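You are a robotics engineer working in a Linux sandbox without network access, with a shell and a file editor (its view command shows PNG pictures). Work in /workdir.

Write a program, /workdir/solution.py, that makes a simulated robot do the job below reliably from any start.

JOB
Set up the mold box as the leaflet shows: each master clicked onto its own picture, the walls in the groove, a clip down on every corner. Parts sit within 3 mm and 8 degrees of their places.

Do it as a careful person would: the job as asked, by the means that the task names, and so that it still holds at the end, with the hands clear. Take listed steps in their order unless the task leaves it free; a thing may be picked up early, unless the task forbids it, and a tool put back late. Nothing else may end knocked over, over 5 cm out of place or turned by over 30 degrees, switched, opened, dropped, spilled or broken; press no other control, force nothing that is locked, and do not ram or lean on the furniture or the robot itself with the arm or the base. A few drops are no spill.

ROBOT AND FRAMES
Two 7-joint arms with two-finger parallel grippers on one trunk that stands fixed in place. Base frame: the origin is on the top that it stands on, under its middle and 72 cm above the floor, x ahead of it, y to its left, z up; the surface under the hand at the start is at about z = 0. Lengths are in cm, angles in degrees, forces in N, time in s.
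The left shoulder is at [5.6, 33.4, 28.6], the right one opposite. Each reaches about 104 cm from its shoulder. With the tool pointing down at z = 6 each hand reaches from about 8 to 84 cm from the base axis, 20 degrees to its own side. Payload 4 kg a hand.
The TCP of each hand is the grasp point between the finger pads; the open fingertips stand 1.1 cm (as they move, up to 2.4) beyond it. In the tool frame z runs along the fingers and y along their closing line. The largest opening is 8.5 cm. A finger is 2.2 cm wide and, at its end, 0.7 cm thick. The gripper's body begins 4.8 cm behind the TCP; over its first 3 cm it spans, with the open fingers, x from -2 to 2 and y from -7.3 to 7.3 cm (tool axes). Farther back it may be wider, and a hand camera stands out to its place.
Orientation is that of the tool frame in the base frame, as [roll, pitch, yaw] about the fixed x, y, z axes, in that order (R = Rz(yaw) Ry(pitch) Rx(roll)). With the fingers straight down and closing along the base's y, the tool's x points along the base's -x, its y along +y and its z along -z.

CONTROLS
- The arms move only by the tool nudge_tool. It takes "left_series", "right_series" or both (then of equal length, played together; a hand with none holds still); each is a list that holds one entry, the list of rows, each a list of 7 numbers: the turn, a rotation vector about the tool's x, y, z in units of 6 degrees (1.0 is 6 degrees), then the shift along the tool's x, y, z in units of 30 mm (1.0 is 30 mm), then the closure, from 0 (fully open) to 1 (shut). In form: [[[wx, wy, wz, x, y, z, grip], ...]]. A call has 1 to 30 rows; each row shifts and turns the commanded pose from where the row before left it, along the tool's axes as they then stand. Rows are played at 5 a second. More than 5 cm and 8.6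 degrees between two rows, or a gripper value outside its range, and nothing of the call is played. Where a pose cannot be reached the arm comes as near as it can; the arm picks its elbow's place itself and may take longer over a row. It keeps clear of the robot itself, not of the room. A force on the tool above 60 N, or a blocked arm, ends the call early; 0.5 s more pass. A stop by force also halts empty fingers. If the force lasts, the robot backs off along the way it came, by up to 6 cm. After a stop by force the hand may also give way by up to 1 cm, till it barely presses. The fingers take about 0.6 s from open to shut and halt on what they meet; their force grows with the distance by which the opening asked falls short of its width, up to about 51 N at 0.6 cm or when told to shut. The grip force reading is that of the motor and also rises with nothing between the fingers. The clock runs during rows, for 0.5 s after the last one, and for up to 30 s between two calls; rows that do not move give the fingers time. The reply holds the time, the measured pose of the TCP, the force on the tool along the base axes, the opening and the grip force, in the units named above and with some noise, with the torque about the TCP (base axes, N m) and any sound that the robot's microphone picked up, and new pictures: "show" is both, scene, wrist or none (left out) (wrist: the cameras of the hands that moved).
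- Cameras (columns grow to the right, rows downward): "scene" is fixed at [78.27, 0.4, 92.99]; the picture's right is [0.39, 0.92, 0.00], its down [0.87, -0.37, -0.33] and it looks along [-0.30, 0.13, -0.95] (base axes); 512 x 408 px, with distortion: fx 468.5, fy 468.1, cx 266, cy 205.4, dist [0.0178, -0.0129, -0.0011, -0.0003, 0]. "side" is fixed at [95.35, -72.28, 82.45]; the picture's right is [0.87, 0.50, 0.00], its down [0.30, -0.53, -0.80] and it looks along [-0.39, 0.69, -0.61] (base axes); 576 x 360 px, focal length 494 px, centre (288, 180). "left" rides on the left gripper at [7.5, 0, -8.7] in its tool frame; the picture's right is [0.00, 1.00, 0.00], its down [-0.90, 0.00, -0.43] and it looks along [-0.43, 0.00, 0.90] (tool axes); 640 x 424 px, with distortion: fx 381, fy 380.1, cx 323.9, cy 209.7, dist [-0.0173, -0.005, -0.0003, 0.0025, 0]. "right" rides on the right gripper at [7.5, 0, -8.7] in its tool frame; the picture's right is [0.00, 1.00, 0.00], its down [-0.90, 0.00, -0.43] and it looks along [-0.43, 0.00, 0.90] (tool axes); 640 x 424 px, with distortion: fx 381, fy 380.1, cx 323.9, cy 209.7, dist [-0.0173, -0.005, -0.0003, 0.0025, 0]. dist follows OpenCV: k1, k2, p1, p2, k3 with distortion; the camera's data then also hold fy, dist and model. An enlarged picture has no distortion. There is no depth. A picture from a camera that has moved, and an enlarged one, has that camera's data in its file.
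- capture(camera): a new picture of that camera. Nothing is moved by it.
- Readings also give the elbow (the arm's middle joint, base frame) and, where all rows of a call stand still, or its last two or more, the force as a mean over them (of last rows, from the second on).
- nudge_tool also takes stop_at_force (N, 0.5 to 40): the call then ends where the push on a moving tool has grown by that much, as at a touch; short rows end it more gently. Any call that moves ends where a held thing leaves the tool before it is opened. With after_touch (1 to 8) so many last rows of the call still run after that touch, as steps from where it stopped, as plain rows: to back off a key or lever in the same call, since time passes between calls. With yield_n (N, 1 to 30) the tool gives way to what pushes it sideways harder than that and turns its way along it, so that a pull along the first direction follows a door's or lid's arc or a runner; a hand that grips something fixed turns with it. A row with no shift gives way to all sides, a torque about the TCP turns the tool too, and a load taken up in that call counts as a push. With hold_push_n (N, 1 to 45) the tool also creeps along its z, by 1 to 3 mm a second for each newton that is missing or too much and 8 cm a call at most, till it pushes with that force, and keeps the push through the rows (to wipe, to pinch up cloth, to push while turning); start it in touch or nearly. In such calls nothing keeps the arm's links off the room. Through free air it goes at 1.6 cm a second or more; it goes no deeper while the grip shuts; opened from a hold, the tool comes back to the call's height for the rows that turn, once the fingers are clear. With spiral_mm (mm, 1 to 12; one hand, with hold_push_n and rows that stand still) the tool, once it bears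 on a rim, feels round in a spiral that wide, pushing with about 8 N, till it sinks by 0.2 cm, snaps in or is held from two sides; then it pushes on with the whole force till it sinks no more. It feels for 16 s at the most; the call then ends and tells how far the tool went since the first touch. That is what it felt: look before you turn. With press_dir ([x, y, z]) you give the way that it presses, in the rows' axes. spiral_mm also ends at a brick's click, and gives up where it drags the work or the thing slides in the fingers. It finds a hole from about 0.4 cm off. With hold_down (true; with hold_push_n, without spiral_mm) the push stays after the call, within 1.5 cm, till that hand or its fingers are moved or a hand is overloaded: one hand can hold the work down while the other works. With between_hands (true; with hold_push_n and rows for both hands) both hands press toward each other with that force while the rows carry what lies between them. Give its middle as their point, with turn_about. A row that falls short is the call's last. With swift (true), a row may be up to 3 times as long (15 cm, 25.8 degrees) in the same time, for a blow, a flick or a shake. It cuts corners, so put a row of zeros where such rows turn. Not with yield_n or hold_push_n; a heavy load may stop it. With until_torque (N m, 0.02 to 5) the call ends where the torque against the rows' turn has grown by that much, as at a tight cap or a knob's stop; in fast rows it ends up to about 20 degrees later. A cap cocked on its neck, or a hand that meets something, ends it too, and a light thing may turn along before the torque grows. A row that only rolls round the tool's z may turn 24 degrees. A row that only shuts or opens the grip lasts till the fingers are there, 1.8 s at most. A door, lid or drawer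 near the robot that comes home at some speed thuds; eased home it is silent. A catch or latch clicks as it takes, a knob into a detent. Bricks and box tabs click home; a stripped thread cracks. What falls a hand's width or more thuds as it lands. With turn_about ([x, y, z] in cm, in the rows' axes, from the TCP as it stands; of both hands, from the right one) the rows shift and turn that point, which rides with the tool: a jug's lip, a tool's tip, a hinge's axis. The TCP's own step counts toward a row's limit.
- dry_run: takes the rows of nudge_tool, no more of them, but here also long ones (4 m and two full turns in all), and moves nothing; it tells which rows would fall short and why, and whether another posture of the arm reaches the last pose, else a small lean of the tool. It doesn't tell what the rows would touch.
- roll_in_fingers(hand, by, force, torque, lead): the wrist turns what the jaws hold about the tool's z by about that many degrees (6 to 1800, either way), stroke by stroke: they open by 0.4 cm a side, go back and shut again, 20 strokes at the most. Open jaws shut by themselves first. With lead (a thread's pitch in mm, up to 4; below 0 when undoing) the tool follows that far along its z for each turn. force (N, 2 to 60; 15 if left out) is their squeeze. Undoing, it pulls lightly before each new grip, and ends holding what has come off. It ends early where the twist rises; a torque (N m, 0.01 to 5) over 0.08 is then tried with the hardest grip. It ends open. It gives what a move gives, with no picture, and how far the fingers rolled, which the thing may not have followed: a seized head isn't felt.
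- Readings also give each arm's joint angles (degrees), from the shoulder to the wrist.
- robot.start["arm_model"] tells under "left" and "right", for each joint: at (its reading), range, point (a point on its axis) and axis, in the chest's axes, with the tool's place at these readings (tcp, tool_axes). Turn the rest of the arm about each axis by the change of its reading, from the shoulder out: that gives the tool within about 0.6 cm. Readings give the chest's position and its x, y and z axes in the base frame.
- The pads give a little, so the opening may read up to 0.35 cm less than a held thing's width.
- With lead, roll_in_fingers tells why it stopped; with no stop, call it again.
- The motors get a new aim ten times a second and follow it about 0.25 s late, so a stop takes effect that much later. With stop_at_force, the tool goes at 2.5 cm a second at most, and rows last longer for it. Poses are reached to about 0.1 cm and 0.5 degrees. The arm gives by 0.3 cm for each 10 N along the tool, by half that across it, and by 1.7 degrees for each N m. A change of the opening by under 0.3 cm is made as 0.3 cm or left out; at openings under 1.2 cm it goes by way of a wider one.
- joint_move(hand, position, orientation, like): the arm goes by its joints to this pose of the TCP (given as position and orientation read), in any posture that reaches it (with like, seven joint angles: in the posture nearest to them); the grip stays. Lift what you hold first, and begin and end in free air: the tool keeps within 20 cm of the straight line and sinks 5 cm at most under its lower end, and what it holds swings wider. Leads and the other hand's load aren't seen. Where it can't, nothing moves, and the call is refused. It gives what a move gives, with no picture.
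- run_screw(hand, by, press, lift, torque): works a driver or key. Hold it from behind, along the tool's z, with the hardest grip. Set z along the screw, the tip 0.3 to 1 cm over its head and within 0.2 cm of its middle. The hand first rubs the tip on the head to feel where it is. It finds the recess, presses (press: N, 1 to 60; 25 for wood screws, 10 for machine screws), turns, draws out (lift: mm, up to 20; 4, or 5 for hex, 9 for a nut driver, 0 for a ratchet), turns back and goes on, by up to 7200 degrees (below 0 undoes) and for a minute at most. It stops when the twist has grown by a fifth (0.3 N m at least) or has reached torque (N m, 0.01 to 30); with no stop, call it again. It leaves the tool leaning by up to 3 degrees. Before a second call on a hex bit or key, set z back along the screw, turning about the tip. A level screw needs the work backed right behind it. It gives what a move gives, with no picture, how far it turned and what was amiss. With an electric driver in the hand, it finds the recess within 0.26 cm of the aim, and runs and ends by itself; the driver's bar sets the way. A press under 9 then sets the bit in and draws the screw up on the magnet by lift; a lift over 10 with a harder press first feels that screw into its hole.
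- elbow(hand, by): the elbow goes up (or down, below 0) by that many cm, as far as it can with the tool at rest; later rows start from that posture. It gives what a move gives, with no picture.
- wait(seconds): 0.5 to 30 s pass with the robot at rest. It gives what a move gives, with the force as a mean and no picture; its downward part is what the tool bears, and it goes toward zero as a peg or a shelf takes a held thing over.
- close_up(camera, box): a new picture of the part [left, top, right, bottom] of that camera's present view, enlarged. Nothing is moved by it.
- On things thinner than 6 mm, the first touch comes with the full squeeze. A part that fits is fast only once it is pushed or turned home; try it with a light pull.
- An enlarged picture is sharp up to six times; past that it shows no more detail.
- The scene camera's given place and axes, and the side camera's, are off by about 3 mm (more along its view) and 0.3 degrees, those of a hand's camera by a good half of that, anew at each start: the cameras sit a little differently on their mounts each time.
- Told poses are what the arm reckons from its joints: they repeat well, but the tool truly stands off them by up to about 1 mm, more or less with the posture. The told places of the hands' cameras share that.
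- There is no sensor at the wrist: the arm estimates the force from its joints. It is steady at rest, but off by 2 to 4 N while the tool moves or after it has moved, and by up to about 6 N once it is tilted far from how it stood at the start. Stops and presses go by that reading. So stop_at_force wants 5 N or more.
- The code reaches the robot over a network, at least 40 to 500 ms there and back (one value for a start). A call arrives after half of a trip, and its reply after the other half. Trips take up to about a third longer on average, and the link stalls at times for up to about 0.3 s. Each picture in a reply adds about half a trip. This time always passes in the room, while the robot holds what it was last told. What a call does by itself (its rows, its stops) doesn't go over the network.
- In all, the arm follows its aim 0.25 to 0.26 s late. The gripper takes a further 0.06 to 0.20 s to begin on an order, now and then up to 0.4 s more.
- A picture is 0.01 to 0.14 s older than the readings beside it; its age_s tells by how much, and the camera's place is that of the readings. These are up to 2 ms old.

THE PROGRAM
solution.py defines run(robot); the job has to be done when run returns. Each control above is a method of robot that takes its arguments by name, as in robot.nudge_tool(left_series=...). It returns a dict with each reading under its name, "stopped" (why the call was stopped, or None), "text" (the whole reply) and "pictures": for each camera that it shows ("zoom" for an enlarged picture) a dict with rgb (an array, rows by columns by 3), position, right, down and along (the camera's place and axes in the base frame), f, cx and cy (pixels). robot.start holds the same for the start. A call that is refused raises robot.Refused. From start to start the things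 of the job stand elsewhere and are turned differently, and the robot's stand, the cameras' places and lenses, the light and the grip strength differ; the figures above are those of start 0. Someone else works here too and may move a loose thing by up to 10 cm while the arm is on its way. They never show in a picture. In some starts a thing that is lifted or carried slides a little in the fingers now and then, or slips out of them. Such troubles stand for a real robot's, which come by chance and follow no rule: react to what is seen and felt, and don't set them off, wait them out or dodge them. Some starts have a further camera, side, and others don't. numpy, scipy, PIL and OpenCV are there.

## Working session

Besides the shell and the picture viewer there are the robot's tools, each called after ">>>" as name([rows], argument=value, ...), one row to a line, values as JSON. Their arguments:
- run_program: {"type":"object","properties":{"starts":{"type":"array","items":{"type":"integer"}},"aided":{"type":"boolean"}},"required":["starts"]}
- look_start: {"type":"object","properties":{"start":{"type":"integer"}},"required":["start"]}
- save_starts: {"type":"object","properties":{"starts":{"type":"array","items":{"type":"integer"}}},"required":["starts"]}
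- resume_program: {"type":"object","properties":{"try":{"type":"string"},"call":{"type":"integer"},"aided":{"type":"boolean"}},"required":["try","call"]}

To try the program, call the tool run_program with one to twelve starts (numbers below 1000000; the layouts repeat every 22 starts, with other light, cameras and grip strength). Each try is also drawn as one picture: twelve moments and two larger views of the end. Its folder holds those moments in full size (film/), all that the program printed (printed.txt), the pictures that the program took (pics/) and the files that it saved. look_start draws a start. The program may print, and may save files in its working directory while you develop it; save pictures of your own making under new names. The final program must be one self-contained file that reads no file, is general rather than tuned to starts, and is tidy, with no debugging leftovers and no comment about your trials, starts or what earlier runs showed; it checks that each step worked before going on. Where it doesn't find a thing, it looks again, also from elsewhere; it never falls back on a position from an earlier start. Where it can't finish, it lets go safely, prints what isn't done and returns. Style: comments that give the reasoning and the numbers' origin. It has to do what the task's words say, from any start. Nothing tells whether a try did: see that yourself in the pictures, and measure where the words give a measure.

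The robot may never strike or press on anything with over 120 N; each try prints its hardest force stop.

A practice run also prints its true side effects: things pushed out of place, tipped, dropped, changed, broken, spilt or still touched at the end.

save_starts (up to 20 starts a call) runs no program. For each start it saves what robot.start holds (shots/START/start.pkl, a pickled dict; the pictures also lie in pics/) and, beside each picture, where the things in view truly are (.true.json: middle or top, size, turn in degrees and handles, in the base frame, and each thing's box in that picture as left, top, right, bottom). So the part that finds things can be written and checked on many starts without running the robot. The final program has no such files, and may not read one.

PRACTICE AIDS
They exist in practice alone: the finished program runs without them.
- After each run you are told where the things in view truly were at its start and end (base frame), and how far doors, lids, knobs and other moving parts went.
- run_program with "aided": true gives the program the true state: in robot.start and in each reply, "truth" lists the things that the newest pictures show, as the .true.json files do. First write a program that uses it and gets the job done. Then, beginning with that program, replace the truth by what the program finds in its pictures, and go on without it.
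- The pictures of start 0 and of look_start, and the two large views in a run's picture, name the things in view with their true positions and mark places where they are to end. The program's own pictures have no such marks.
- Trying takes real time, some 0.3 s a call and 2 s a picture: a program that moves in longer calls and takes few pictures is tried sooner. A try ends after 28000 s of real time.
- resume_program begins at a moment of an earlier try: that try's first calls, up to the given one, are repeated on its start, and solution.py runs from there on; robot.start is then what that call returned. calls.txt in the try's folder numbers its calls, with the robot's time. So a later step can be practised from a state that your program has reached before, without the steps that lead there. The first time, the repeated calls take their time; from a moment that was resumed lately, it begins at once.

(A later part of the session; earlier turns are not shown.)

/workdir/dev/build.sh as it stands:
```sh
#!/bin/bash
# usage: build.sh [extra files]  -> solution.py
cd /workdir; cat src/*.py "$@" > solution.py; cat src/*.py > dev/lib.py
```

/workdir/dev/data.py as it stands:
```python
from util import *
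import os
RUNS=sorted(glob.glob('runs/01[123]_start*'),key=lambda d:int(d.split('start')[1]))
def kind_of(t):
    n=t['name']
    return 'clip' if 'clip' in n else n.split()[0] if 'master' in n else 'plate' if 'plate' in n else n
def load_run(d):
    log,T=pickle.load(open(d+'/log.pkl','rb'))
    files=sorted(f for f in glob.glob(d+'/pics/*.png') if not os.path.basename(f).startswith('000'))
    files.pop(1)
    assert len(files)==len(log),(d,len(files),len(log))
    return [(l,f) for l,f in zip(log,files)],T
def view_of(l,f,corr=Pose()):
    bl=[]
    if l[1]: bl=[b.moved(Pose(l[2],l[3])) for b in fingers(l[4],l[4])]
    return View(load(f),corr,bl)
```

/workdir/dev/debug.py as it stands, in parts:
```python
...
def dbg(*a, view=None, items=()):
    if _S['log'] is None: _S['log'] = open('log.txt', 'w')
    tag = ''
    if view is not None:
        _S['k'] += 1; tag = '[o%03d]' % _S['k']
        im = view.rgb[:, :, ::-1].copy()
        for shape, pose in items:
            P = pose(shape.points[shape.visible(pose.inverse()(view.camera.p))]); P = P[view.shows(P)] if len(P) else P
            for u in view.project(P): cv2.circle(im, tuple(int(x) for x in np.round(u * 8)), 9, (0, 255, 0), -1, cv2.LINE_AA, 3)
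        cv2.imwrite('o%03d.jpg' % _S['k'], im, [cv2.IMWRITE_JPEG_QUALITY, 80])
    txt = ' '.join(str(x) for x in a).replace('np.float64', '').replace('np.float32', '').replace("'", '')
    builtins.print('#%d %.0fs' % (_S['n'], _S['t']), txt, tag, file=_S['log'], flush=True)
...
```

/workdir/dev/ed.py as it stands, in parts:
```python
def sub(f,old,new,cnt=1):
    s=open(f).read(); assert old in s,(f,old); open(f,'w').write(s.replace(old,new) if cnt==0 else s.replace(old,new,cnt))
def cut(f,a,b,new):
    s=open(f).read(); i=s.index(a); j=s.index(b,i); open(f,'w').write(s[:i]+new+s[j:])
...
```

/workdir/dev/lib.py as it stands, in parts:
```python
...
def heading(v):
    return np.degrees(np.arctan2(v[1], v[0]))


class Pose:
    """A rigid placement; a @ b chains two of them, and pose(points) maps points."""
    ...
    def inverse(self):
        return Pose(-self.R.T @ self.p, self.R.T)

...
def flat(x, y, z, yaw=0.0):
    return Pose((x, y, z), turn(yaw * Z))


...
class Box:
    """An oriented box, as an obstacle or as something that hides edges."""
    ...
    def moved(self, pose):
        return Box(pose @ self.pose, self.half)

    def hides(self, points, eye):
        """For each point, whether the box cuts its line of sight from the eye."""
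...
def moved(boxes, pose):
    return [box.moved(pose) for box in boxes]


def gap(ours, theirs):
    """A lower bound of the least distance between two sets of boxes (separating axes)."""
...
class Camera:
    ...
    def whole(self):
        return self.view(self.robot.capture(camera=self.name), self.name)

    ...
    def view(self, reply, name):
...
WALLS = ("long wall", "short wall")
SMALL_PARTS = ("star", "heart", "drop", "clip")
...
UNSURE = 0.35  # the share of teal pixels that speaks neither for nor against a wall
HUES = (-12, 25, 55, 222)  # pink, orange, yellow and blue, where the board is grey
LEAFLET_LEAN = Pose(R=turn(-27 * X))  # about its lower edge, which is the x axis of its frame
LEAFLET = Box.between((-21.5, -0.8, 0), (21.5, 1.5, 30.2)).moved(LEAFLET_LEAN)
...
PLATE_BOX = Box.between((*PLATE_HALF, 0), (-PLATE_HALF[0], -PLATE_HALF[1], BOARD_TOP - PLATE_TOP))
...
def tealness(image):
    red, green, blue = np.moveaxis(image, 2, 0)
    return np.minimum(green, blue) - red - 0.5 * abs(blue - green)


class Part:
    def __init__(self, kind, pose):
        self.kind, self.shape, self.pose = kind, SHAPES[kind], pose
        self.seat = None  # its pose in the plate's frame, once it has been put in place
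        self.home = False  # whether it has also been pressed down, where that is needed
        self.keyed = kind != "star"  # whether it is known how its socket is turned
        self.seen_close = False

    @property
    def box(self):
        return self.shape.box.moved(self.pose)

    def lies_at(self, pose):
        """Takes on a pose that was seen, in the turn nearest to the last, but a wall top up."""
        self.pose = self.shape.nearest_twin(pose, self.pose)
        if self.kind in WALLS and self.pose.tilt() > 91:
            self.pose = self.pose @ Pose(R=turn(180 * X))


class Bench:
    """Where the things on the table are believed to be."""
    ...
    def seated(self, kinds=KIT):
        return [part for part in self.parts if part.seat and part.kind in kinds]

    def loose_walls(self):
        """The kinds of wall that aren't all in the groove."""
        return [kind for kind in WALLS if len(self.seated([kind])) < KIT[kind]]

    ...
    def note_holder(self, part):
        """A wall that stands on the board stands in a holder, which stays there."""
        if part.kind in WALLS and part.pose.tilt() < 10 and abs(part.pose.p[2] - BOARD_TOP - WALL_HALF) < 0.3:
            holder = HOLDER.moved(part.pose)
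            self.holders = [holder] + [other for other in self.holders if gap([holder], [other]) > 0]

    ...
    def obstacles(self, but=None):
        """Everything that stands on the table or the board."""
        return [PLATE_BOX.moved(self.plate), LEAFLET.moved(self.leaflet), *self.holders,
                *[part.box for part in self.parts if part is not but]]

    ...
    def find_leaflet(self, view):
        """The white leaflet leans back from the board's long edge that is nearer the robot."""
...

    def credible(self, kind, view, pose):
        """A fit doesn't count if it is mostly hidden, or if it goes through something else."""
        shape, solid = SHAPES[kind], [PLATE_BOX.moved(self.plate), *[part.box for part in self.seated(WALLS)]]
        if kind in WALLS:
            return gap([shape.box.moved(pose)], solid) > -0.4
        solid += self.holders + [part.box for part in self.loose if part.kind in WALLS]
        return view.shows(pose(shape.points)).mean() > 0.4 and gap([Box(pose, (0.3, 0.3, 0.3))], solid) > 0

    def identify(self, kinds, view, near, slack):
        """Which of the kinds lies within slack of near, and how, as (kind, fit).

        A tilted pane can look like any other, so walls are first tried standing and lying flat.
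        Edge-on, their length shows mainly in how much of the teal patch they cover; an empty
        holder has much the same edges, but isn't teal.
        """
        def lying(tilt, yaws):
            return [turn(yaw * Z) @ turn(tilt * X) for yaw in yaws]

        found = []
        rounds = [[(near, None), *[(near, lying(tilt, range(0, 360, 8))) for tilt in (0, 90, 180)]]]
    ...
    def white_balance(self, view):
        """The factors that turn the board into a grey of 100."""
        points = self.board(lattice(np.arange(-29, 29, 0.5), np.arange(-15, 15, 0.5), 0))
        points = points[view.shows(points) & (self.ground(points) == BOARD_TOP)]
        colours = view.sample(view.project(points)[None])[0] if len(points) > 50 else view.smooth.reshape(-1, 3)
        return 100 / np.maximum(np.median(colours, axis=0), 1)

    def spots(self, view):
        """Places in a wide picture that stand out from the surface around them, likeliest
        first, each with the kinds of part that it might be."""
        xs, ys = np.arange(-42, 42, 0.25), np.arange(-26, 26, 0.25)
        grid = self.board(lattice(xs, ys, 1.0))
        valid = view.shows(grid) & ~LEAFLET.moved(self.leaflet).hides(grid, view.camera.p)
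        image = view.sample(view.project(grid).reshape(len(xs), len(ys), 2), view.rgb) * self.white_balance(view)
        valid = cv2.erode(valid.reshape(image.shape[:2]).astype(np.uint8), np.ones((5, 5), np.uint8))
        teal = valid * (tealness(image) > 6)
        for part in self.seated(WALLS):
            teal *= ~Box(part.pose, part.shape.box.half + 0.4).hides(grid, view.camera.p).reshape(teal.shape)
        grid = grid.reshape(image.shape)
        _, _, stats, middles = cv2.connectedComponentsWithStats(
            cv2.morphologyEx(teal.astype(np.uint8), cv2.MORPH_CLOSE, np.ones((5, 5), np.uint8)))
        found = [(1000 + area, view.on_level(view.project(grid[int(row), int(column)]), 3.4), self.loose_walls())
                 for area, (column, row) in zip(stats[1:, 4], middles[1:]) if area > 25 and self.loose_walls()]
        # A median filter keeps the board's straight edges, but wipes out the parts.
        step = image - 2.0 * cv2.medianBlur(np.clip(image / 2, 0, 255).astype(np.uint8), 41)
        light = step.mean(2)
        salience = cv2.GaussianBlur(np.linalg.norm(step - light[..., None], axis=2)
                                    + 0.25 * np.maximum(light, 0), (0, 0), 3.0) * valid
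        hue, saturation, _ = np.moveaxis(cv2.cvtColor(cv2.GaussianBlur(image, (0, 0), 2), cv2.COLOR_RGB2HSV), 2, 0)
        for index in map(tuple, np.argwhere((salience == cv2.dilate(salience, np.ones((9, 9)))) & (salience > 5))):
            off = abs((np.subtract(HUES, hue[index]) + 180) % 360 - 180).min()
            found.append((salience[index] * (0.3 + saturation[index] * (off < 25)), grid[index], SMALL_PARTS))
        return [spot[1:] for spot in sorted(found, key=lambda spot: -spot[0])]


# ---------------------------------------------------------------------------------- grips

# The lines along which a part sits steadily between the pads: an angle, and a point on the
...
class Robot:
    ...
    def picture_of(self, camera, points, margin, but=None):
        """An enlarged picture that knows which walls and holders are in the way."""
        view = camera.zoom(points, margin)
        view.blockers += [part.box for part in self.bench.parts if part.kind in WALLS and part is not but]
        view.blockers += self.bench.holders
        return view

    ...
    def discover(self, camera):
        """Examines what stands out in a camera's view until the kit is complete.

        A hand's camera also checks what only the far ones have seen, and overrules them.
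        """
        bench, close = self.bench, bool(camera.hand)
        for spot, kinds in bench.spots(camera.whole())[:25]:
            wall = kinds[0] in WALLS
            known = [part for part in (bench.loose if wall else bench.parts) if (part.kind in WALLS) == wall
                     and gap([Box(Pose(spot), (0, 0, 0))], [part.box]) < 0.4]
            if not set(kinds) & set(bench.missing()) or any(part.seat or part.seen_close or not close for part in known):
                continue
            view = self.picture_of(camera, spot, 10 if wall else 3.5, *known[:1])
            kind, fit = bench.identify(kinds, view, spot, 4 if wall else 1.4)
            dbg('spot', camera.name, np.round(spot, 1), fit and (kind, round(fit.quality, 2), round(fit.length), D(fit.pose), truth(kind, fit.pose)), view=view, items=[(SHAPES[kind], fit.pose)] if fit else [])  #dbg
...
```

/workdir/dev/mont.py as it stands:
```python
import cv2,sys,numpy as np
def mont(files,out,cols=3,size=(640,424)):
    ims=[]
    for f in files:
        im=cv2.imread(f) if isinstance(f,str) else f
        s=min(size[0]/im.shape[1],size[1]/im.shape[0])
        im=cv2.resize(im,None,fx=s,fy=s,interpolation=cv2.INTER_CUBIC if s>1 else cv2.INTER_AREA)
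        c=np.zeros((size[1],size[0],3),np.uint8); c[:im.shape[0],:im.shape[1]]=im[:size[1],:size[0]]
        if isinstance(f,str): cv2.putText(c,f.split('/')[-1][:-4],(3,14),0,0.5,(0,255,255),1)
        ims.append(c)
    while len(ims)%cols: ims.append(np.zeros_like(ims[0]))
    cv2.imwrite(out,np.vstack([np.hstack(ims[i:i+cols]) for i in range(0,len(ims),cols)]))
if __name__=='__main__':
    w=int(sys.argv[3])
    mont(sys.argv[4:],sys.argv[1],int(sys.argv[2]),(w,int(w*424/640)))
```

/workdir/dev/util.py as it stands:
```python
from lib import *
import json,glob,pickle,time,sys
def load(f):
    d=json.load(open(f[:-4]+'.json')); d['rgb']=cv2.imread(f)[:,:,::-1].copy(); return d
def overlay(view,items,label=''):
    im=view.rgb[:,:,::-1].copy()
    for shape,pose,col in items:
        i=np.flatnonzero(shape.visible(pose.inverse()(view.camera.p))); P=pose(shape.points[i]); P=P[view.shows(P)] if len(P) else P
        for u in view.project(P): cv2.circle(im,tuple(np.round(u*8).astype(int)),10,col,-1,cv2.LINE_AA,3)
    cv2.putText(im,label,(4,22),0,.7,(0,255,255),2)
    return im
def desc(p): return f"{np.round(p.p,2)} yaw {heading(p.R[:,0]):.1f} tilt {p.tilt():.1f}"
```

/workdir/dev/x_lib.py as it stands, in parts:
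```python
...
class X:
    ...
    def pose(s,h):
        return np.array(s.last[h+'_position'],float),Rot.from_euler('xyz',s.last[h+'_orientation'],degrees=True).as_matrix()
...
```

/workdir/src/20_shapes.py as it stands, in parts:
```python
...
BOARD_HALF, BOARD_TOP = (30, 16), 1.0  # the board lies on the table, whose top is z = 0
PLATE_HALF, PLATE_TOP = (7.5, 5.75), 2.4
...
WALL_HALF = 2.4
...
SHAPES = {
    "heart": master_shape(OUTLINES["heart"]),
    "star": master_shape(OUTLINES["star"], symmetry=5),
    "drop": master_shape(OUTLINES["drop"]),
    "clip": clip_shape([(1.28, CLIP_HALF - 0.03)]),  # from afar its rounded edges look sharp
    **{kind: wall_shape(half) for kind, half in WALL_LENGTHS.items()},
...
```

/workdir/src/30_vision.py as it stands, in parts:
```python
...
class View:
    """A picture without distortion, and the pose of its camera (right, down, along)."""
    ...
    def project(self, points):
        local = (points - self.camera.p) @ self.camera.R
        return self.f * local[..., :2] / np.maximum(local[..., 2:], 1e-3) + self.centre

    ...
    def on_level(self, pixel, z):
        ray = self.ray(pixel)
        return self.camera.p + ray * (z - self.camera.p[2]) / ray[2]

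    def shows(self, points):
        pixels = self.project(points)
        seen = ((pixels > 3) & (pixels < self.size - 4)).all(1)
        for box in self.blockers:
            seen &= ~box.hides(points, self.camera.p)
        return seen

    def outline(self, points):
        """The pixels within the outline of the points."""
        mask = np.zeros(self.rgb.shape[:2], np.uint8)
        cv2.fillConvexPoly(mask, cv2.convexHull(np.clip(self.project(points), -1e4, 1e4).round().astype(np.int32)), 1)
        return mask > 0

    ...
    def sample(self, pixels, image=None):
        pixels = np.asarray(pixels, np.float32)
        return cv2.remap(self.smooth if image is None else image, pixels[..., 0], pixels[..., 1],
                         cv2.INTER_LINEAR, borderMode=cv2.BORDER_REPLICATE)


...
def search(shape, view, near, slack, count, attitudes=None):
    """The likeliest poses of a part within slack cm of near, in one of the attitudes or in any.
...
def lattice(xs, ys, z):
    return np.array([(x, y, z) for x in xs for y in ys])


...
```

```bash
cd /workdir && cat > dev/t13.py <<'E'
from data import *
from mont import mont
import collections
rows=sum([pickle.load(open('dev/fits%d.pkl'%i,'rb')) for i in (0,1)],[])
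res=collections.defaultdict(list); ims=[]
for d,f,cam,k,p,R,q,ln,e,cp,cR in rows:
    v=View(load(f)); v.camera=Pose(cp,cR); pose=Pose(p,R); sh=SHAPES[k]
    m=v.outline(pose(sh.corners*(0.8 if k=='star' else 0.95)))
    hsv=cv2.cvtColor(v.smooth,cv2.COLOR_RGB2HSV)[m]
    sat=hsv[hsv[:,1]>0.25]
    h=(np.median((sat[:,0]+60)%360)-60) if len(sat) else np.nan
    res[k,cam=='scene'].append((q,ln,e,len(sat)/len(hsv),h,np.median(hsv[:,1]),np.median(hsv[:,2])))
    if len(sat)/len(hsv)<0.6 or q<0.78 and k!='clip': ims.append(overlay(v,[(sh,pose,(0,255,0))],'%s %.2f %.2f'%(d[-2:],q,len(sat)/len(hsv))))
np.set_printoptions(suppress=True,linewidth=200)
for k,r in sorted(res.items()):
    r=np.array(r); print(k,len(r)); 
    for n,c in zip('q len err satshare hue sat val'.split(),r.T): print('   ',n,np.round(np.nanpercentile(c,[0,5,50,95,100]),2))
print(len(ims)); mont(ims[:32],'view/a.png',8,(200,180))
E
PYTHONPATH=dev python dev/t13.py
```

```text
Traceback (most recent call last):
  File "/workdir/dev/t13.py", line 1, in <module>
    from data import *
  File "/workdir/dev/data.py", line 1, in <module>
    from util import *
  File "/workdir/dev/util.py", line 1, in <module>
    from lib import *
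  File "/workdir/dev/lib.py", line 12, in <module>
    import cv2
ModuleNotFoundError: No module named 'cv2'
```

View /workdir/view/a.png

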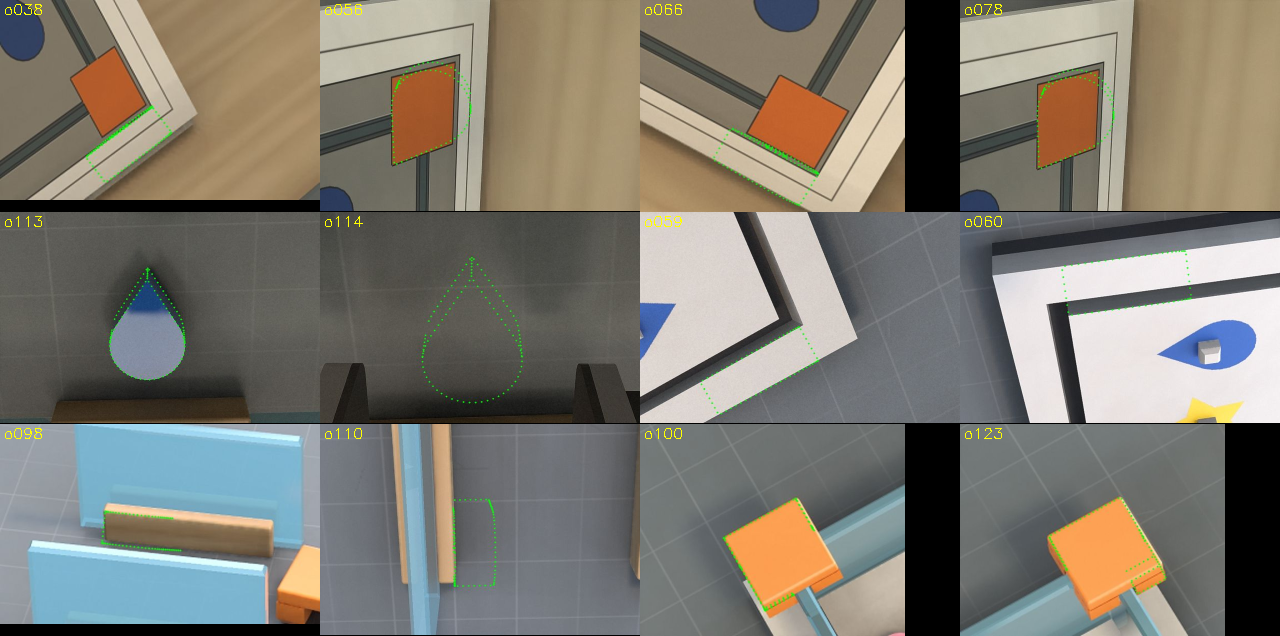

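```bash
cd /workdir && python dev/t13.py
```

```text
('clip', False) 92
    q [0.61 0.69 0.85 0.89 0.9 ]
    len [16.25 16.67 21.86 27.75 35.09]
    err [0.02 0.04 0.16 0.33 0.37]
    satshare [0.98 0.98 0.99 1.   1.  ]
    hue [24.04 24.95 28.1  34.64 40.76]
    sat [0.4  0.5  0.68 0.74 0.77]
    val [183.86 216.84 252.89 254.7  254.76]
('clip', True) 92
    q [0.74 0.76 0.82 0.87 0.92]
    len [15.58 19.23 22.07 26.54 38.09]
    err [0.   0.01 0.06 0.18 0.22]
    satshare [0.97 0.98 0.99 1.   1.  ]
    hue [24.66 25.31 28.49 34.08 38.54]
    sat [0.34 0.46 0.63 0.73 0.76]
    val [217.06 223.93 248.52 254.6  254.72]
('drop', False) 23
    q [0.82 0.83 0.9  0.95 0.97]
    len [11.01 11.14 11.83 12.77 14.54]
    err [0.08 0.09 0.2  0.36 0.37]
    satshare [0.01 0.47 0.98 1.   1.  ]
    hue [ 34.39 216.46 218.99 222.25 231.17]
    sat [0.02 0.24 0.58 0.67 0.67]
    val [146.96 149.44 188.04 253.99 254.71]
('drop', True) 23
    q [0.83 0.87 0.91 0.95 0.97]
    len [10.96 11.1  11.99 13.32 14.54]
    err [0.05 0.06 0.12 0.24 0.29]
    satshare [0.26 0.85 0.99 1.   1.  ]
    hue [215.92 216.02 218.64 220.7  221.21]
    sat [0.   0.46 0.64 0.7  0.72]
    val [141.69 159.16 187.87 221.18 254.63]
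('heart', False) 23
    q [0.69 0.75 0.91 0.99 0.99]
    len [12.21 12.51 13.78 14.78 14.79]
    err [0.05 0.06 0.17 0.39 0.44]
    satshare [0.01 0.11 0.29 0.99 1.  ]
    hue [-23.76 -23.23 -12.97  15.26  22.69]
    sat [0.   0.06 0.19 0.39 0.4 ]
    val [189.52 221.18 252.79 254.67 254.75]
('heart', True) 23
    q [0.84 0.93 0.96 0.98 0.99]
    len [ 9.33 13.28 14.35 15.27 15.69]
    err [0.04 0.06 0.14 0.24 0.25]
    satshare [0.   0.09 0.93 1.   1.  ]
    hue [-24.63 -20.89 -12.36  -3.74   8.97]
    sat [0.04 0.05 0.29 0.38 0.39]
    val [217.14 224.43 246.19 254.57 254.6 ]
('star', False) 23
    q [0.81 0.88 0.95 0.97 0.97]
    len [15.79 15.83 17.01 17.12 17.16]
    err [0.06 0.08 0.25 0.34 0.36]
    satshare [0.21 0.52 0.98 1.   1.  ]
    hue [39.4  46.21 52.53 59.78 59.93]
    sat [0.07 0.24 0.62 0.72 0.72]
    val [216.35 220.2  253.74 254.71 254.72]
('star', True) 23
    q [0.92 0.93 0.96 0.98 0.98]
    len [14.74 15.37 16.57 17.53 18.25]
    err [0.05 0.07 0.19 0.26 0.27]
    satshare [0.91 0.94 0.98 1.   1.  ]
    hue [48.69 49.12 52.52 59.95 59.96]
    sat [0.28 0.32 0.55 0.67 0.68]
    val [216.84 225.42 249.76 254.62 254.66]
30
```

View /workdir/view/a.png

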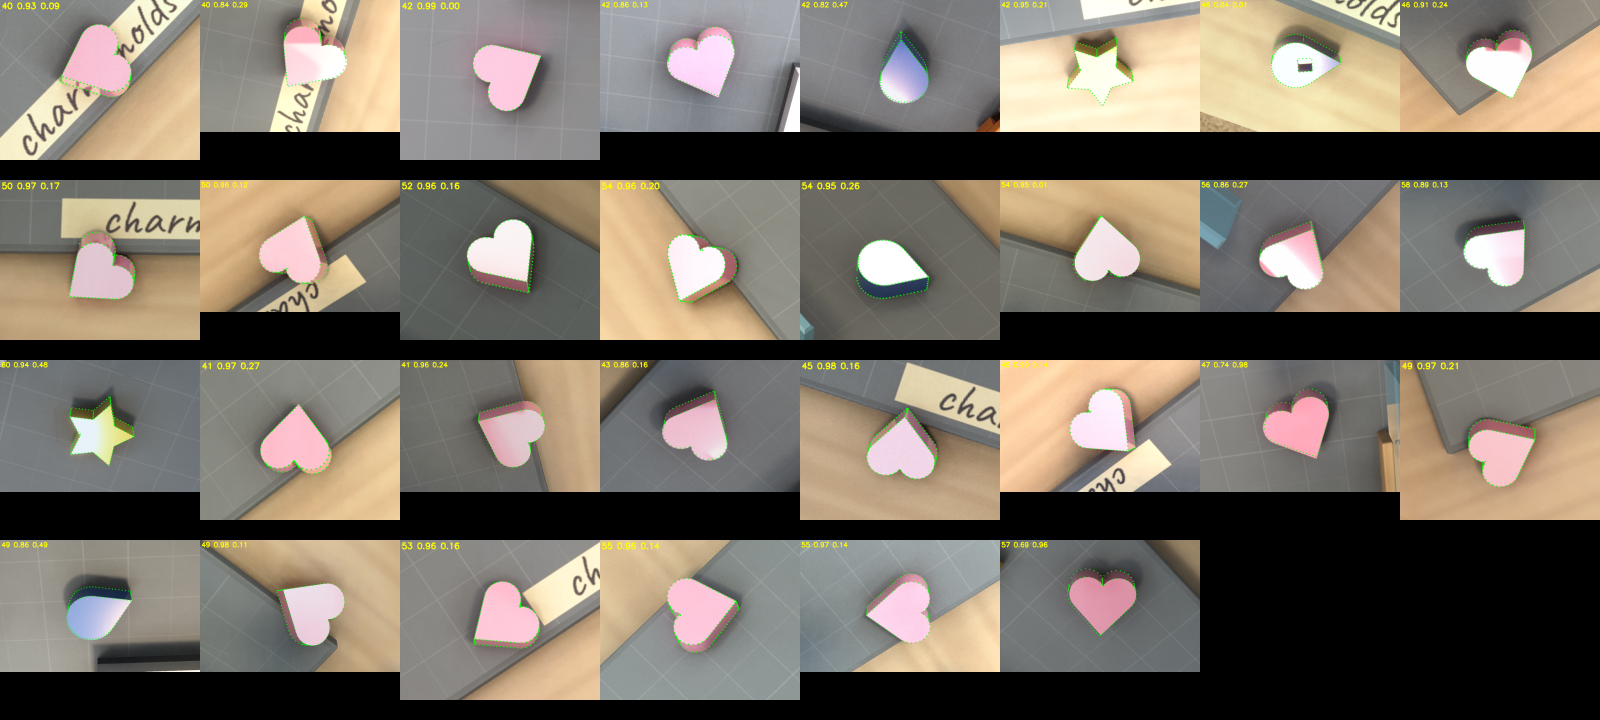

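```bash
cd /workdir; ls runs/021_start6 | grep -v jpg; cat runs/021_start6/pics/036_zoom.json; head -40 runs/021_start6/calls.txt | cut -c1-150 | tail -14; python -c "
import json;d=json.load(open('shots/6/pics/000_scene.true.json'));print(json.dumps(d)[:900])"
```

```text
calls.txt
film
film.png
log.txt
pics
printed.txt
solution.py
{"position": [71.03, -5.33, 100.94], "right": [-0.1614, 0.9869, 0.0], "down": [0.9458, 0.1547, -0.2854], "along": [-0.2816, -0.0461, -0.9584], "f": 6469.6, "cx": -798.1, "cy": 897.7, "age_s": 0.031}27 68.8 s close_up
28 70.4 s close_up
29 72.0 s close_up
30 73.7 s close_up
31 77.3 s close_up
32 80.8 s close_up
33 84.7 s close_up
34 87.9 s close_up
35 91.7 s close_up
36 94.9 s close_up
37 98.4 s close_up
38 101.8 s close_up
39 105.3 s close_up
40 108.5 s close_up
{"time_s": 0.0, "things": [{"name": "long wall", "centre": [29.3, -13.8, 3.4], "size": [12.5, 0.5, 4.8], "yaw": 45.0, "tilt": 0, "foot_top_z": [1.0, 5.8], "box": [242, 111, 280, 167]}, {"name": "long wall", "centre": [24.4, -8.8, 3.4], "size": [12.5, 0.5, 4.8], "yaw": 45.0, "tilt": 0, "foot_top_z": [1.0, 5.8], "box": [270, 93, 309, 149]}, {"name": "short wall", "centre": [49.1, 15.2, 3.4], "size": [7.9, 0.5, 4.8], "yaw": 135.0, "tilt": 0, "foot_top_z": [1.0, 5.8], "box": [375, 242, 415, 273]}, {"name": "short wall", "centre": [54.1, 20.2, 3.4], "size": [7.9, 0.5, 4.8], "yaw": 135.0, "tilt": 0, "foot_top_z": [1.0, 5.8], "box": [399, 272, 439, 303]}, {"name": "corner clip", "centre": [55.6, 14.1, 1.8], "size": [2.6, 2.6, 1.6], "yaw": -56.0, "tilt": 0, "foot_top_z": [1.0, 2.6], "box": [374, 282, 394, 300]}, {"name": "corner clip", "centre": [53.8, 5.7, 1.8], "size": [2.6, 2.6, 1.6], "yaw": 
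```

```bash
cd /workdir && cat > dev/tb.py <<'E'
from data import *
def things(start):
    out={}
    for s in (start%22,start%22+22):
        for f in glob.glob('shots/%d/pics/*.true.json'%s):
            for t in json.load(open(f))['things']: out[t['name'],tuple(t['centre'])]=t
    return list(out.values())
def truth_bench(start,walls=True):
    T=things(start); B=Bench()
    for t in T:
        k=kind_of(t); c=t['centre']
        if k=='plate': B.plate=flat(c[0],c[1],PLATE_TOP,t['yaw'])
        if 'board' in k: B.board=flat(c[0],c[1],BOARD_TOP,t['yaw'])
        if 'leaflet' in k: B.true_leaflet=flat(*c,t['yaw'])
    if walls:
        for t in T:
            if 'wall' in t['name']:
                p=Part(t['name'],flat(*t['centre'][:2],3.4,t['yaw'])); B.parts.append(p); B.note_holder(p)
    return B,T
E
cat > dev/t14.py <<'E'
from tb import *
for d in sorted(glob.glob('runs/01[1-9]_start*')+glob.glob('runs/02*_start*'))[int(sys.argv[1])::2]:
    s=int(d.split('start')[1]); B,T=truth_bench(s)
    fs=sorted(glob.glob(d+'/pics/*_scene.png'))
    if len(fs)<2: continue
    v=View(load(fs[1])); B.find_leaflet(v)
    m=B.leaflet(LEAFLET.pose.p); e=B.true_leaflet.inverse()(m)
    print(d,s%22,np.round(e,1),round((heading(B.leaflet.R[:,0])-heading(B.true_leaflet.R[:,0])+90)%180-90,1))
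E
dev/both t14 | sort -k2 -n
```

```text
runs/012_start44 0 [ 0.2 -3.2 -0. ] -0.0
runs/015_start0 0 [-1.2 -2.4 -0. ] -0.0
runs/012_start45 1 [-0.1 -2.6 -0. ] -0.0
runs/012_start46 2 [ 0.1 -2.4 -0. ] -1.0
runs/014_start2 2 [-0.1 -1.7 -0. ] 1.0
runs/018_start2 2 [-0.1 -1.7 -0. ] 1.0
runs/012_start47 3 [ 0.1 -2.5 -0. ] -1.0
runs/015_start3 3 [ 0.1 -2.5 -0. ] -1.0
runs/016_start3 3 [ 0.1 -2.5 -0. ] -1.0
runs/017_start3 3 [ 0.1 -2.5 -0. ] -1.0
runs/018_start3 3 [ 0.1 -2.5 -0. ] -1.0
runs/021_start3 3 [ 0.1 -2.5 -0. ] -1.0
runs/012_start48 4 [-0.4 -1.3 -0. ] -1.0
runs/020_start4 4 [ 0.3 -2.7 -0. ] -1.0
runs/021_start4 4 [ 0.3 -2.7 -0. ] -1.0
runs/012_start49 5 [ 0.3 -2.3 -0. ] -1.0
runs/019_start5 5 [ 0.3 -2.3 -0. ] -1.0
runs/012_start50 6 [-0.6 -2.1 -0. ] -1.0
runs/020_start6 6 [ 0.1 -1.3 -0. ] -1.0
runs/021_start6 6 [ 0.1 -1.3 -0. ] -1.0
runs/012_start51 7 [-0.4 -2.2 -0. ] -0.0
runs/019_start7 7 [ 0.3 -2.1 -0. ] -0.0
runs/013_start52 8 [ 0.1 -1.8 -0. ] -1.0
runs/016_start8 8 [ 0.  -2.5 -0. ] -1.0
runs/017_start8 8 [ 0.  -2.5 -0. ] -1.0
runs/013_start53 9 [-0.2 -2.1 -0. ] -1.0
runs/013_start54 10 [ 0.2 -2.8 -0. ] -0.0
runs/013_start55 11 [-0.3 -1.7 -0. ] -1.0
runs/013_start56 12 [ 0.  -1.9 -0. ] -0.0
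runs/013_start57 13 [-0.6 -1.8 -0. ] -1.0
runs/020_start13 13 [ 0.7 -2.6 -0. ] -1.0
runs/013_start58 14 [-0. -2. -0.] -1.0
runs/013_start59 15 [ 0.2 -2.7 -0. ] -0.0
runs/013_start60 16 [ 0.7 -1.7 -0. ] -1.0
runs/013_start61 17 [ 0.1 -2.  -0. ] 0.0
runs/020_start17 17 [ 0.4 -2.  -0. ] -2.0
runs/021_start17 17 [ 0.4 -2.  -0. ] -2.0
runs/011_start40 18 [-0.  -0.9 -0. ] 0.0
runs/011_start41 19 [-0.5 -1.8 -0. ] -0.0
runs/012_start42 20 [-0.5 -2.  -0. ] -0.0
runs/012_start43 21 [-0.1 -1.7 -0. ] -0.0
runs/013_start65 21 [-0.6 -2.3 -0. ] -2.0
```

```bash
cd /workdir && cat > dev/t15.py <<'E'
from tb import *
import re
rows=[]
for d in ['runs/021_start6','runs/021_start4','runs/020_start4','runs/021_start17','runs/021_start3','runs/019_start5','runs/020_start13','runs/019_start7'][int(sys.argv[1])::2]:
    s=int(d.split('start')[1]); B,T=truth_bench(s); seen=[]
    pics=sorted(glob.glob(d+'/pics/*_zoom.png'))
    views=[(f,json.load(open(f[:-4]+'.json'))) for f in pics]
    for l in open(d+'/log.txt'):
        m=re.match(r'#\d+ \S+ spot (\w+) \[([^\]]*)\] \((\w+), \(([\d.]+)\), (\d+), <([^|]*)\|([^>]*)>',l)
        if not m or 'wall' in l: continue
        spot=np.array(m[2].split(),float)
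        if any(c==m[1] and np.linalg.norm(spot-p)<0.7 for c,p in seen): continue
        seen.append((m[1],spot))
        im=cv2.imread(d+'/'+re.search(r'\[(o\d+)\]',l)[1]+'.jpg'); 
        cand=[]
        for f,j in views:
            a=np.array([j['right'],j['down'],j['along']])@(spot-j['position']); u=j['f']*a[:2]/a[2]+(j['cx'],j['cy'])
            if np.linalg.norm(u-np.array(im.shape[1::-1])/2)<70:
                o=cv2.imread(f)
                if o.shape==im.shape: cand.append((np.abs(o.astype(int)-im).mean(),f))
        if not cand or min(cand)[0]>6: continue
        f=min(cand)[1]; v=View(load(f)); v.blockers=[p.box for p in B.parts]+B.holders
        for k in SMALL_PARTS:
            kk,fit=B.identify([k],v,spot,1.4)
            if fit and fit.quality>0.55: rows.append((d,f,m[1],k,fit.pose.p,fit.pose.R,fit.quality,fit.length,min(np.linalg.norm(fit.pose.p-t['centre']) for t in T if kind_of(t)==k),v.camera.p,v.camera.R))
pickle.dump(rows,open('dev/junk%s.pkl'%sys.argv[1],'wb')); print(len(rows))
E
time dev/both t15
```

```text
203
118
real	6m2.026s
user	8m33.486s
sys	0m14.857s
```

```bash
cd /workdir && cat > dev/t16.py <<'E'
from tb import *
from mont import mont
import collections
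H={"heart":-10,"clip":29,"star":53,"drop":219}
def feats(k,v,pose):
    sh=SHAPES[k]; P=pose(0.7*sh.points); P=P[v.shows(P)]
    if len(P)<5: return 0,1
    inside=v.sample(v.project(P)[None])
    hue,sat,val=cv2.cvtColor(inside,cv2.COLOR_RGB2HSV)[0].T
    like=(abs((hue-H[k]+180)%360-180)<22)&(sat>0.12)|(sat<0.25)&(val>200)
    ring=v.smooth[v.outline(pose(1.4*sh.corners))&~v.outline(pose(1.1*sh.corners))]
    same=(np.linalg.norm(ring-np.median(inside[0],0),axis=1)<16).mean()
    return like.mean(),same
np.set_printoptions(suppress=True,linewidth=200)
ims=[]
for name in ('fits','junk'):
    rows=sum([pickle.load(open('dev/%s%d.pkl'%(name,i),'rb')) for i in (0,1)],[])
    res=collections.defaultdict(list)
    for d,f,cam,k,p,R,q,ln,e,cp,cR in rows:
        v=View(load(f)); v.camera=Pose(cp,cR); pose=Pose(p,R)
        if name=='junk':
            B,T=truth_bench(int(d.split('start')[1])); v.blockers=[p.box for p in B.parts]+B.holders
        a,b=feats(k,v,pose); true=e<1
        res[k,true].append((q,a,b))
        if (not true and a>0.6 and b<0.2 and q>0.62) or (true and (a<0.7 or b>0.1)): ims.append(overlay(v,[(SHAPES[k],pose,(0,255,0))],'%s %s %.2f %.2f %.2f'%('FT'[int(true)],k,q,a,b)))
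    for k,r in sorted(res.items()):
        r=np.array(r); print(name,k,len(r),*[np.round(np.percentile(c,[0,5,50,95,100]),2) for c in r.T])
print(len(ims)); mont(ims[:48],'view/a.png',8,(220,190))
E
python dev/t16.py
```

```text
fits ('clip', np.True_) 184 [0.61 0.75 0.83 0.89 0.92] [0.96 1.   1.   1.   1.  ] [0.   0.   0.   0.   0.16]
fits ('drop', np.True_) 46 [0.82 0.83 0.91 0.95 0.97] [0.87 0.95 1.   1.   1.  ] [0. 0. 0. 0. 0.]
fits ('heart', np.True_) 46 [0.69 0.83 0.96 0.99 0.99] [1. 1. 1. 1. 1.] [0. 0. 0. 0. 0.]
fits ('star', np.True_) 46 [0.81 0.89 0.95 0.97 0.98] [1. 1. 1. 1. 1.] [0.   0.   0.   0.   0.03]
junk ('clip', np.False_) 21 [0.55 0.55 0.63 0.85 0.86] [0.   0.02 1.   1.   1.  ] [0.   0.   0.01 0.33 0.34]
junk ('clip', np.True_) 34 [0.76 0.79 0.82 0.89 0.9 ] [0.99 1.   1.   1.   1.  ] [0. 0. 0. 0. 0.]
junk ('drop', np.False_) 107 [0.55 0.56 0.64 0.77 0.94] [0. 0. 0. 1. 1.] [0.   0.   0.19 0.47 0.68]
junk ('drop', np.True_) 8 [0.57 0.67 0.9  0.95 0.96] [0.8  0.84 1.   1.   1.  ] [0.   0.   0.   0.02 0.03]
junk ('heart', np.False_) 94 [0.55 0.56 0.65 0.78 0.92] [0. 0. 0. 1. 1.] [0.   0.   0.17 0.43 0.59]
junk ('heart', np.True_) 10 [0.89 0.91 0.96 0.97 0.97] [1. 1. 1. 1. 1.] [0. 0. 0. 0. 0.]
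junk ('star', np.False_) 39 [0.55 0.55 0.59 0.96 0.96] [0.   0.   0.87 1.   1.  ] [0.   0.   0.17 0.57 1.  ]
junk ('star', np.True_) 8 [0.94 0.94 0.96 0.98 0.98] [1. 1. 1. 1. 1.] [0. 0. 0. 0. 0.]
23
```

View /workdir/view/a.png

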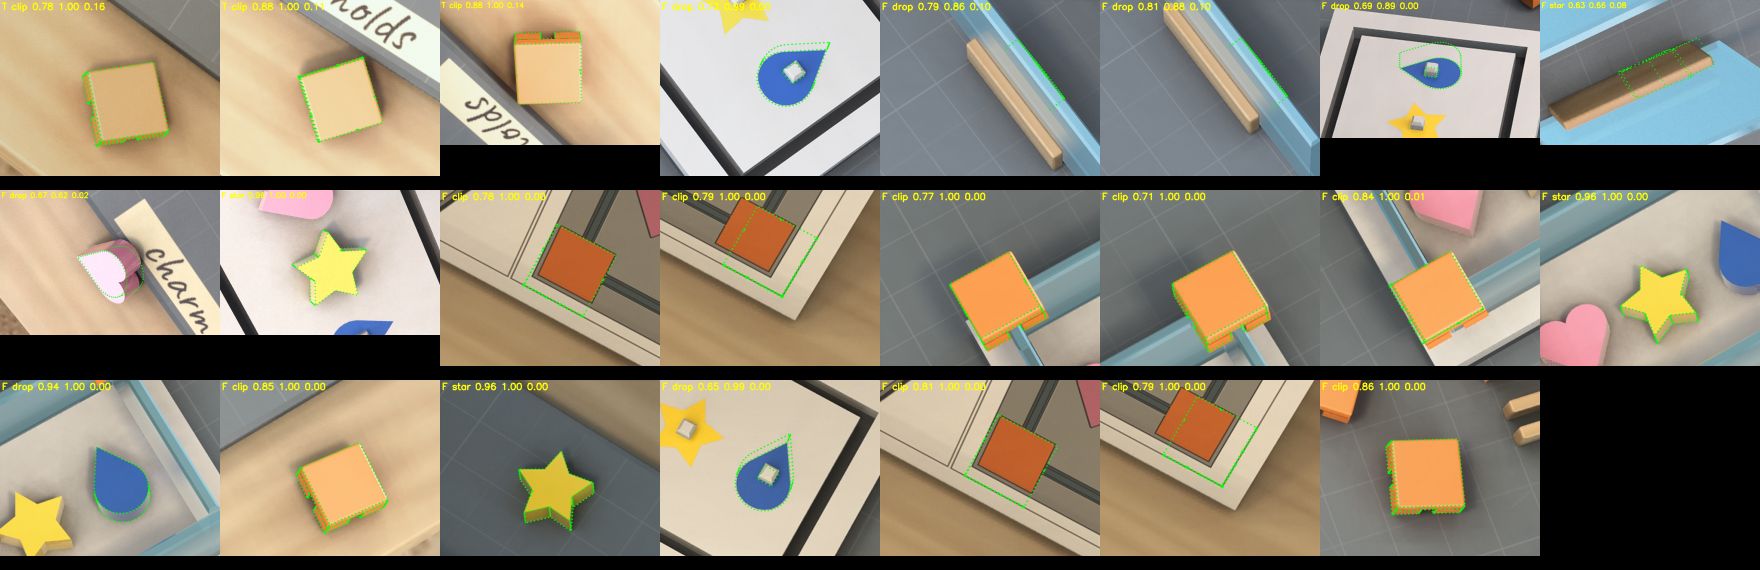

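```bash
cd /workdir && cp -r src /tmp/src_c5 && cat dev/ed.py && cat > /tmp/e.py <<'E'
from ed import *
sub(B,'''HUES = (-12, 25, 55, 222)  # pink, orange, yellow and blue, where the board is grey''','''HUES = {"heart": -10, "clip": 29, "star": 53, "drop": 222}  # pink, orange, yellow and blue''')
sub(B,'''class Part:
''','''def has_hue(hue, kind):
    return abs((hue - HUES[kind] + 180) % 360 - 180) < 18


class Part:
''')
cut(B,'''    def credible(self, kind, view, pose):''','''    def identify(self''','''    def credible(self, kind, view, pose):
        """A fit doesn't count if it is mostly hidden, goes through something else, or has the
        wrong colour. A glossy top may glare white; a master still differs from all around it."""
        shape, solid = SHAPES[kind], [PLATE_BOX.moved(self.plate), *[part.box for part in self.seated(WALLS)]]
        if kind in WALLS:
            return gap([shape.box.moved(pose)], solid) > -0.4
        solid += self.holders + [part.box for part in self.loose if part.kind in WALLS]
        inside = pose(0.7 * shape.points)
        shown = view.shows(inside) & ~view.falls_on([LEAFLET.moved(self.leaflet)], inside)
        if shown.mean() < 0.4 or gap([Box(pose, (0.3, 0.3, 0.3))], solid) < 0:
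            return False
        colours = view.sample(view.project(inside[shown])[None])
        hue, saturation, value = cv2.cvtColor(colours, cv2.COLOR_RGB2HSV)[0].T
        around = view.smooth[view.outline(pose(1.4 * shape.corners)) & ~view.outline(pose(1.1 * shape.corners))]
        blends = np.linalg.norm(around - np.median(colours[0], axis=0), axis=1) < 16  # grey levels
        return ((has_hue(hue, kind) | (saturation < 0.25) & (value > 170)).mean() > 0.6
                and (kind == "clip" or blends.sum() < 0.15 * len(blends)))

''')
s=open(B).read(); i=s.index('    def spots(self, view):')
open(B,'w').write(s[:i]+'''    def spots(self, view):
        """Places in a wide picture that stand out from the surface around them, each with the
        kinds of part that it might be: first the walls, then the rest with the likeliest first."""
        xs, ys = np.arange(-42, 42, 0.25), np.arange(-26, 26, 0.25)
        points = self.board(lattice(xs, ys, 1.0))
        grid = points.reshape(len(xs), len(ys), 3)
        image = view.sample(view.project(grid), view.rgb) * self.white_balance(view)

        def on(boxes):
            return view.falls_on([Box(box.pose, box.half + 0.4) for box in boxes], points).reshape(grid.shape[:2])

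        valid = view.shows(points).reshape(grid.shape[:2]) & ~on([LEAFLET.moved(self.leaflet)])
        valid = cv2.erode(valid.astype(np.uint8), np.ones((5, 5), np.uint8))
        teal = valid * (tealness(image) > 6) * ~on([part.box for part in self.seated(WALLS)])
        _, _, stats, middles = cv2.connectedComponentsWithStats(cv2.morphologyEx(teal, cv2.MORPH_CLOSE, np.ones((5, 5))))
        for area, (column, row) in sorted(zip(stats[1:, 4], middles[1:].tolist()), reverse=True)[:8]:
            if area > 25 and self.loose_walls():
                yield view.on_level(view.project(grid[int(row), int(column)]), BOARD_TOP + WALL_HALF), self.loose_walls()
        # A median filter keeps the board's straight edges, but wipes out the parts.
        step = image - 2.0 * cv2.medianBlur(np.clip(image / 2, 0, 255).astype(np.uint8), 41)
        light = step.mean(2)
        salience = np.linalg.norm(step - light[..., None], axis=2) + 0.25 * np.maximum(light, 0)
        salience[on(self.obstacles())] *= 0.2  # what is known already shouldn't outshine its neighbours
        salience = cv2.GaussianBlur(salience, (0, 0), 3.0) * valid
        hue, saturation, _ = np.moveaxis(cv2.cvtColor(cv2.GaussianBlur(image, (0, 0), 2), cv2.COLOR_RGB2HSV), 2, 0)
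        promise = salience * (0.3 + saturation * np.any([has_hue(hue, kind) for kind in HUES], 0))
        peaks = (salience == cv2.dilate(salience, np.ones((9, 9)))) & (salience > 4)
        for spot in grid[peaks][np.argsort(-promise[peaks])[:20]]:
            yield spot, SMALL_PARTS
''')
sub(V,'''    def outline(self, points):''','''    def falls_on(self, boxes, points):
        """For each point, whether its line of sight meets one of the boxes, before or behind it."""
        eye = self.camera.p
        return np.any([np.zeros(len(points), bool)] + [box.hides(2 * points - eye, eye) for box in boxes], 0)

    def outline(self, points):''')
sub(S,'bench.spots(camera.whole())[:25]:','bench.spots(camera.whole()):')
sub(S,'''        """An enlarged picture that knows which walls and holders are in the way."""''','''        """An enlarged picture that knows which walls, holders and seated parts are in the way."""''')
sub(S,'''for part in self.bench.parts if part.kind in WALLS and part is not but]''','''for part in self.bench.parts if (part.kind in WALLS or part.seat) and part is not but]''')
E
PYTHONPATH=dev:$PYTHONPATH python /tmp/e.py; dev/build.sh dev/debug.py
cat > dev/t17.py <<'E'
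from tb import *
for d in sorted(glob.glob('runs/01[1-9]_start*')+glob.glob('runs/02*_start*'))[int(sys.argv[1])::2]:
    s=int(d.split('start')[1]); B,T=truth_bench(s)
    fs=sorted(glob.glob(d+'/pics/*_scene.png'))
    if len(fs)<2: continue
    v=View(load(fs[1])); B.find_leaflet(v)
    sp=[p for p,k in B.spots(v) if k is SMALL_PARTS]; out=[]
    for t in T:
        if kind_of(t) in SMALL_PARTS:
            c=v.on_level(v.project(np.array(t['centre'])),2.0); e=[np.linalg.norm(c-p) for p in sp]
            out.append((int(np.argmin(e)) if min(e)<1.4 else 99,kind_of(t),round(min(e),1)))
    print(d,s%22,len(sp),[o for o in out if o[0]>7 or o[2]>1.0])
E
dev/both t17 | sort -k2 -n | sed 's/np.float64//g'
```

```text
def sub(f,old,new,cnt=1):
    s=open(f).read(); assert old in s,(f,old); open(f,'w').write(s.replace(old,new) if cnt==0 else s.replace(old,new,cnt))
def cut(f,a,b,new):
    s=open(f).read(); i=s.index(a); j=s.index(b,i); open(f,'w').write(s[:i]+new+s[j:])
P='src/10_pose.py';M='src/20_shapes.py';V='src/30_vision.py'; R='src/40_robot.py'; B='src/50_bench.py'; G='src/60_grips.py'; S='src/70_survey.py'; J='src/80_job.py'
runs/012_start44 0 20 [(4, 'star', (1.1))]
runs/015_start0 0 20 []
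runs/012_start45 1 20 []
runs/012_start46 2 20 [(11, 'clip', (0.6))]
runs/014_start2 2 20 []
runs/018_start2 2 20 []
runs/012_start47 3 20 []
runs/015_start3 3 20 []
runs/016_start3 3 20 []
runs/017_start3 3 20 []
runs/018_start3 3 20 []
runs/021_start3 3 20 []
runs/012_start48 4 20 []
runs/020_start4 4 20 [(8, 'drop', (0.4))]
runs/021_start4 4 20 [(8, 'drop', (0.4))]
runs/012_start49 5 20 []
runs/019_start5 5 20 [(11, 'heart', (0.6))]
runs/012_start50 6 20 []
runs/020_start6 6 20 [(0, 'clip', (1.2)), (15, 'heart', (0.8)), (99, 'drop', (1.5))]
runs/021_start6 6 20 [(0, 'clip', (1.2)), (15, 'heart', (0.8)), (99, 'drop', (1.5))]
runs/012_start51 7 20 [(4, 'heart', (1.1))]
runs/019_start7 7 20 []
runs/013_start52 8 20 [(8, 'heart', (0.3))]
runs/016_start8 8 20 []
runs/017_start8 8 20 []
runs/013_start53 9 20 []
runs/013_start54 10 20 []
runs/013_start55 11 20 []
runs/013_start56 12 20 []
runs/013_start57 13 20 []
runs/020_start13 13 20 []
runs/013_start58 14 20 []
runs/013_start59 15 20 [(99, 'clip', (3.5))]
runs/013_start60 16 20 []
runs/013_start61 17 20 []
runs/020_start17 17 20 []
runs/021_start17 17 20 []
runs/011_start40 18 20 [(4, 'clip', (1.4)), (1, 'clip', (1.1)), (3, 'clip', (1.2)), (0, 'clip', (1.2)), (6, 'heart', (1.1)), (5, 'drop', (1.3))]
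runs/011_start41 19 20 []
runs/012_start42 20 20 [(10, 'star', (0.6))]
runs/012_start43 21 20 []
runs/013_start65 21 20 [(4, 'clip', (1.1))]
```

```bash
cd /workdir && cat > dev/t18.py <<'E'
from tb import *
from mont import mont
ims=[]
for d in sys.argv[1:]:
    s=int(d.split('start')[1]); B,T=truth_bench(s)
    fs=sorted(glob.glob('runs/'+d+'/pics/*_scene.png'))
    v=View(load(fs[1])); B.find_leaflet(v)
    im=cv2.resize(v.rgb[:,:,::-1],None,fx=2,fy=2,interpolation=cv2.INTER_CUBIC)
    for i,p in enumerate([p for p,k in B.spots(v) if k is SMALL_PARTS]):
        u=(2*v.project(p)).astype(int); cv2.circle(im,tuple(u),3,(0,0,255),-1); cv2.putText(im,str(i),tuple(u+6),0,.55,(0,255,0),2)
    ims.append(im)
mont(ims,'view/a.png',2,(900,720))
E
python dev/t18.py 021_start6 013_start59
```

```text
(no output)
```

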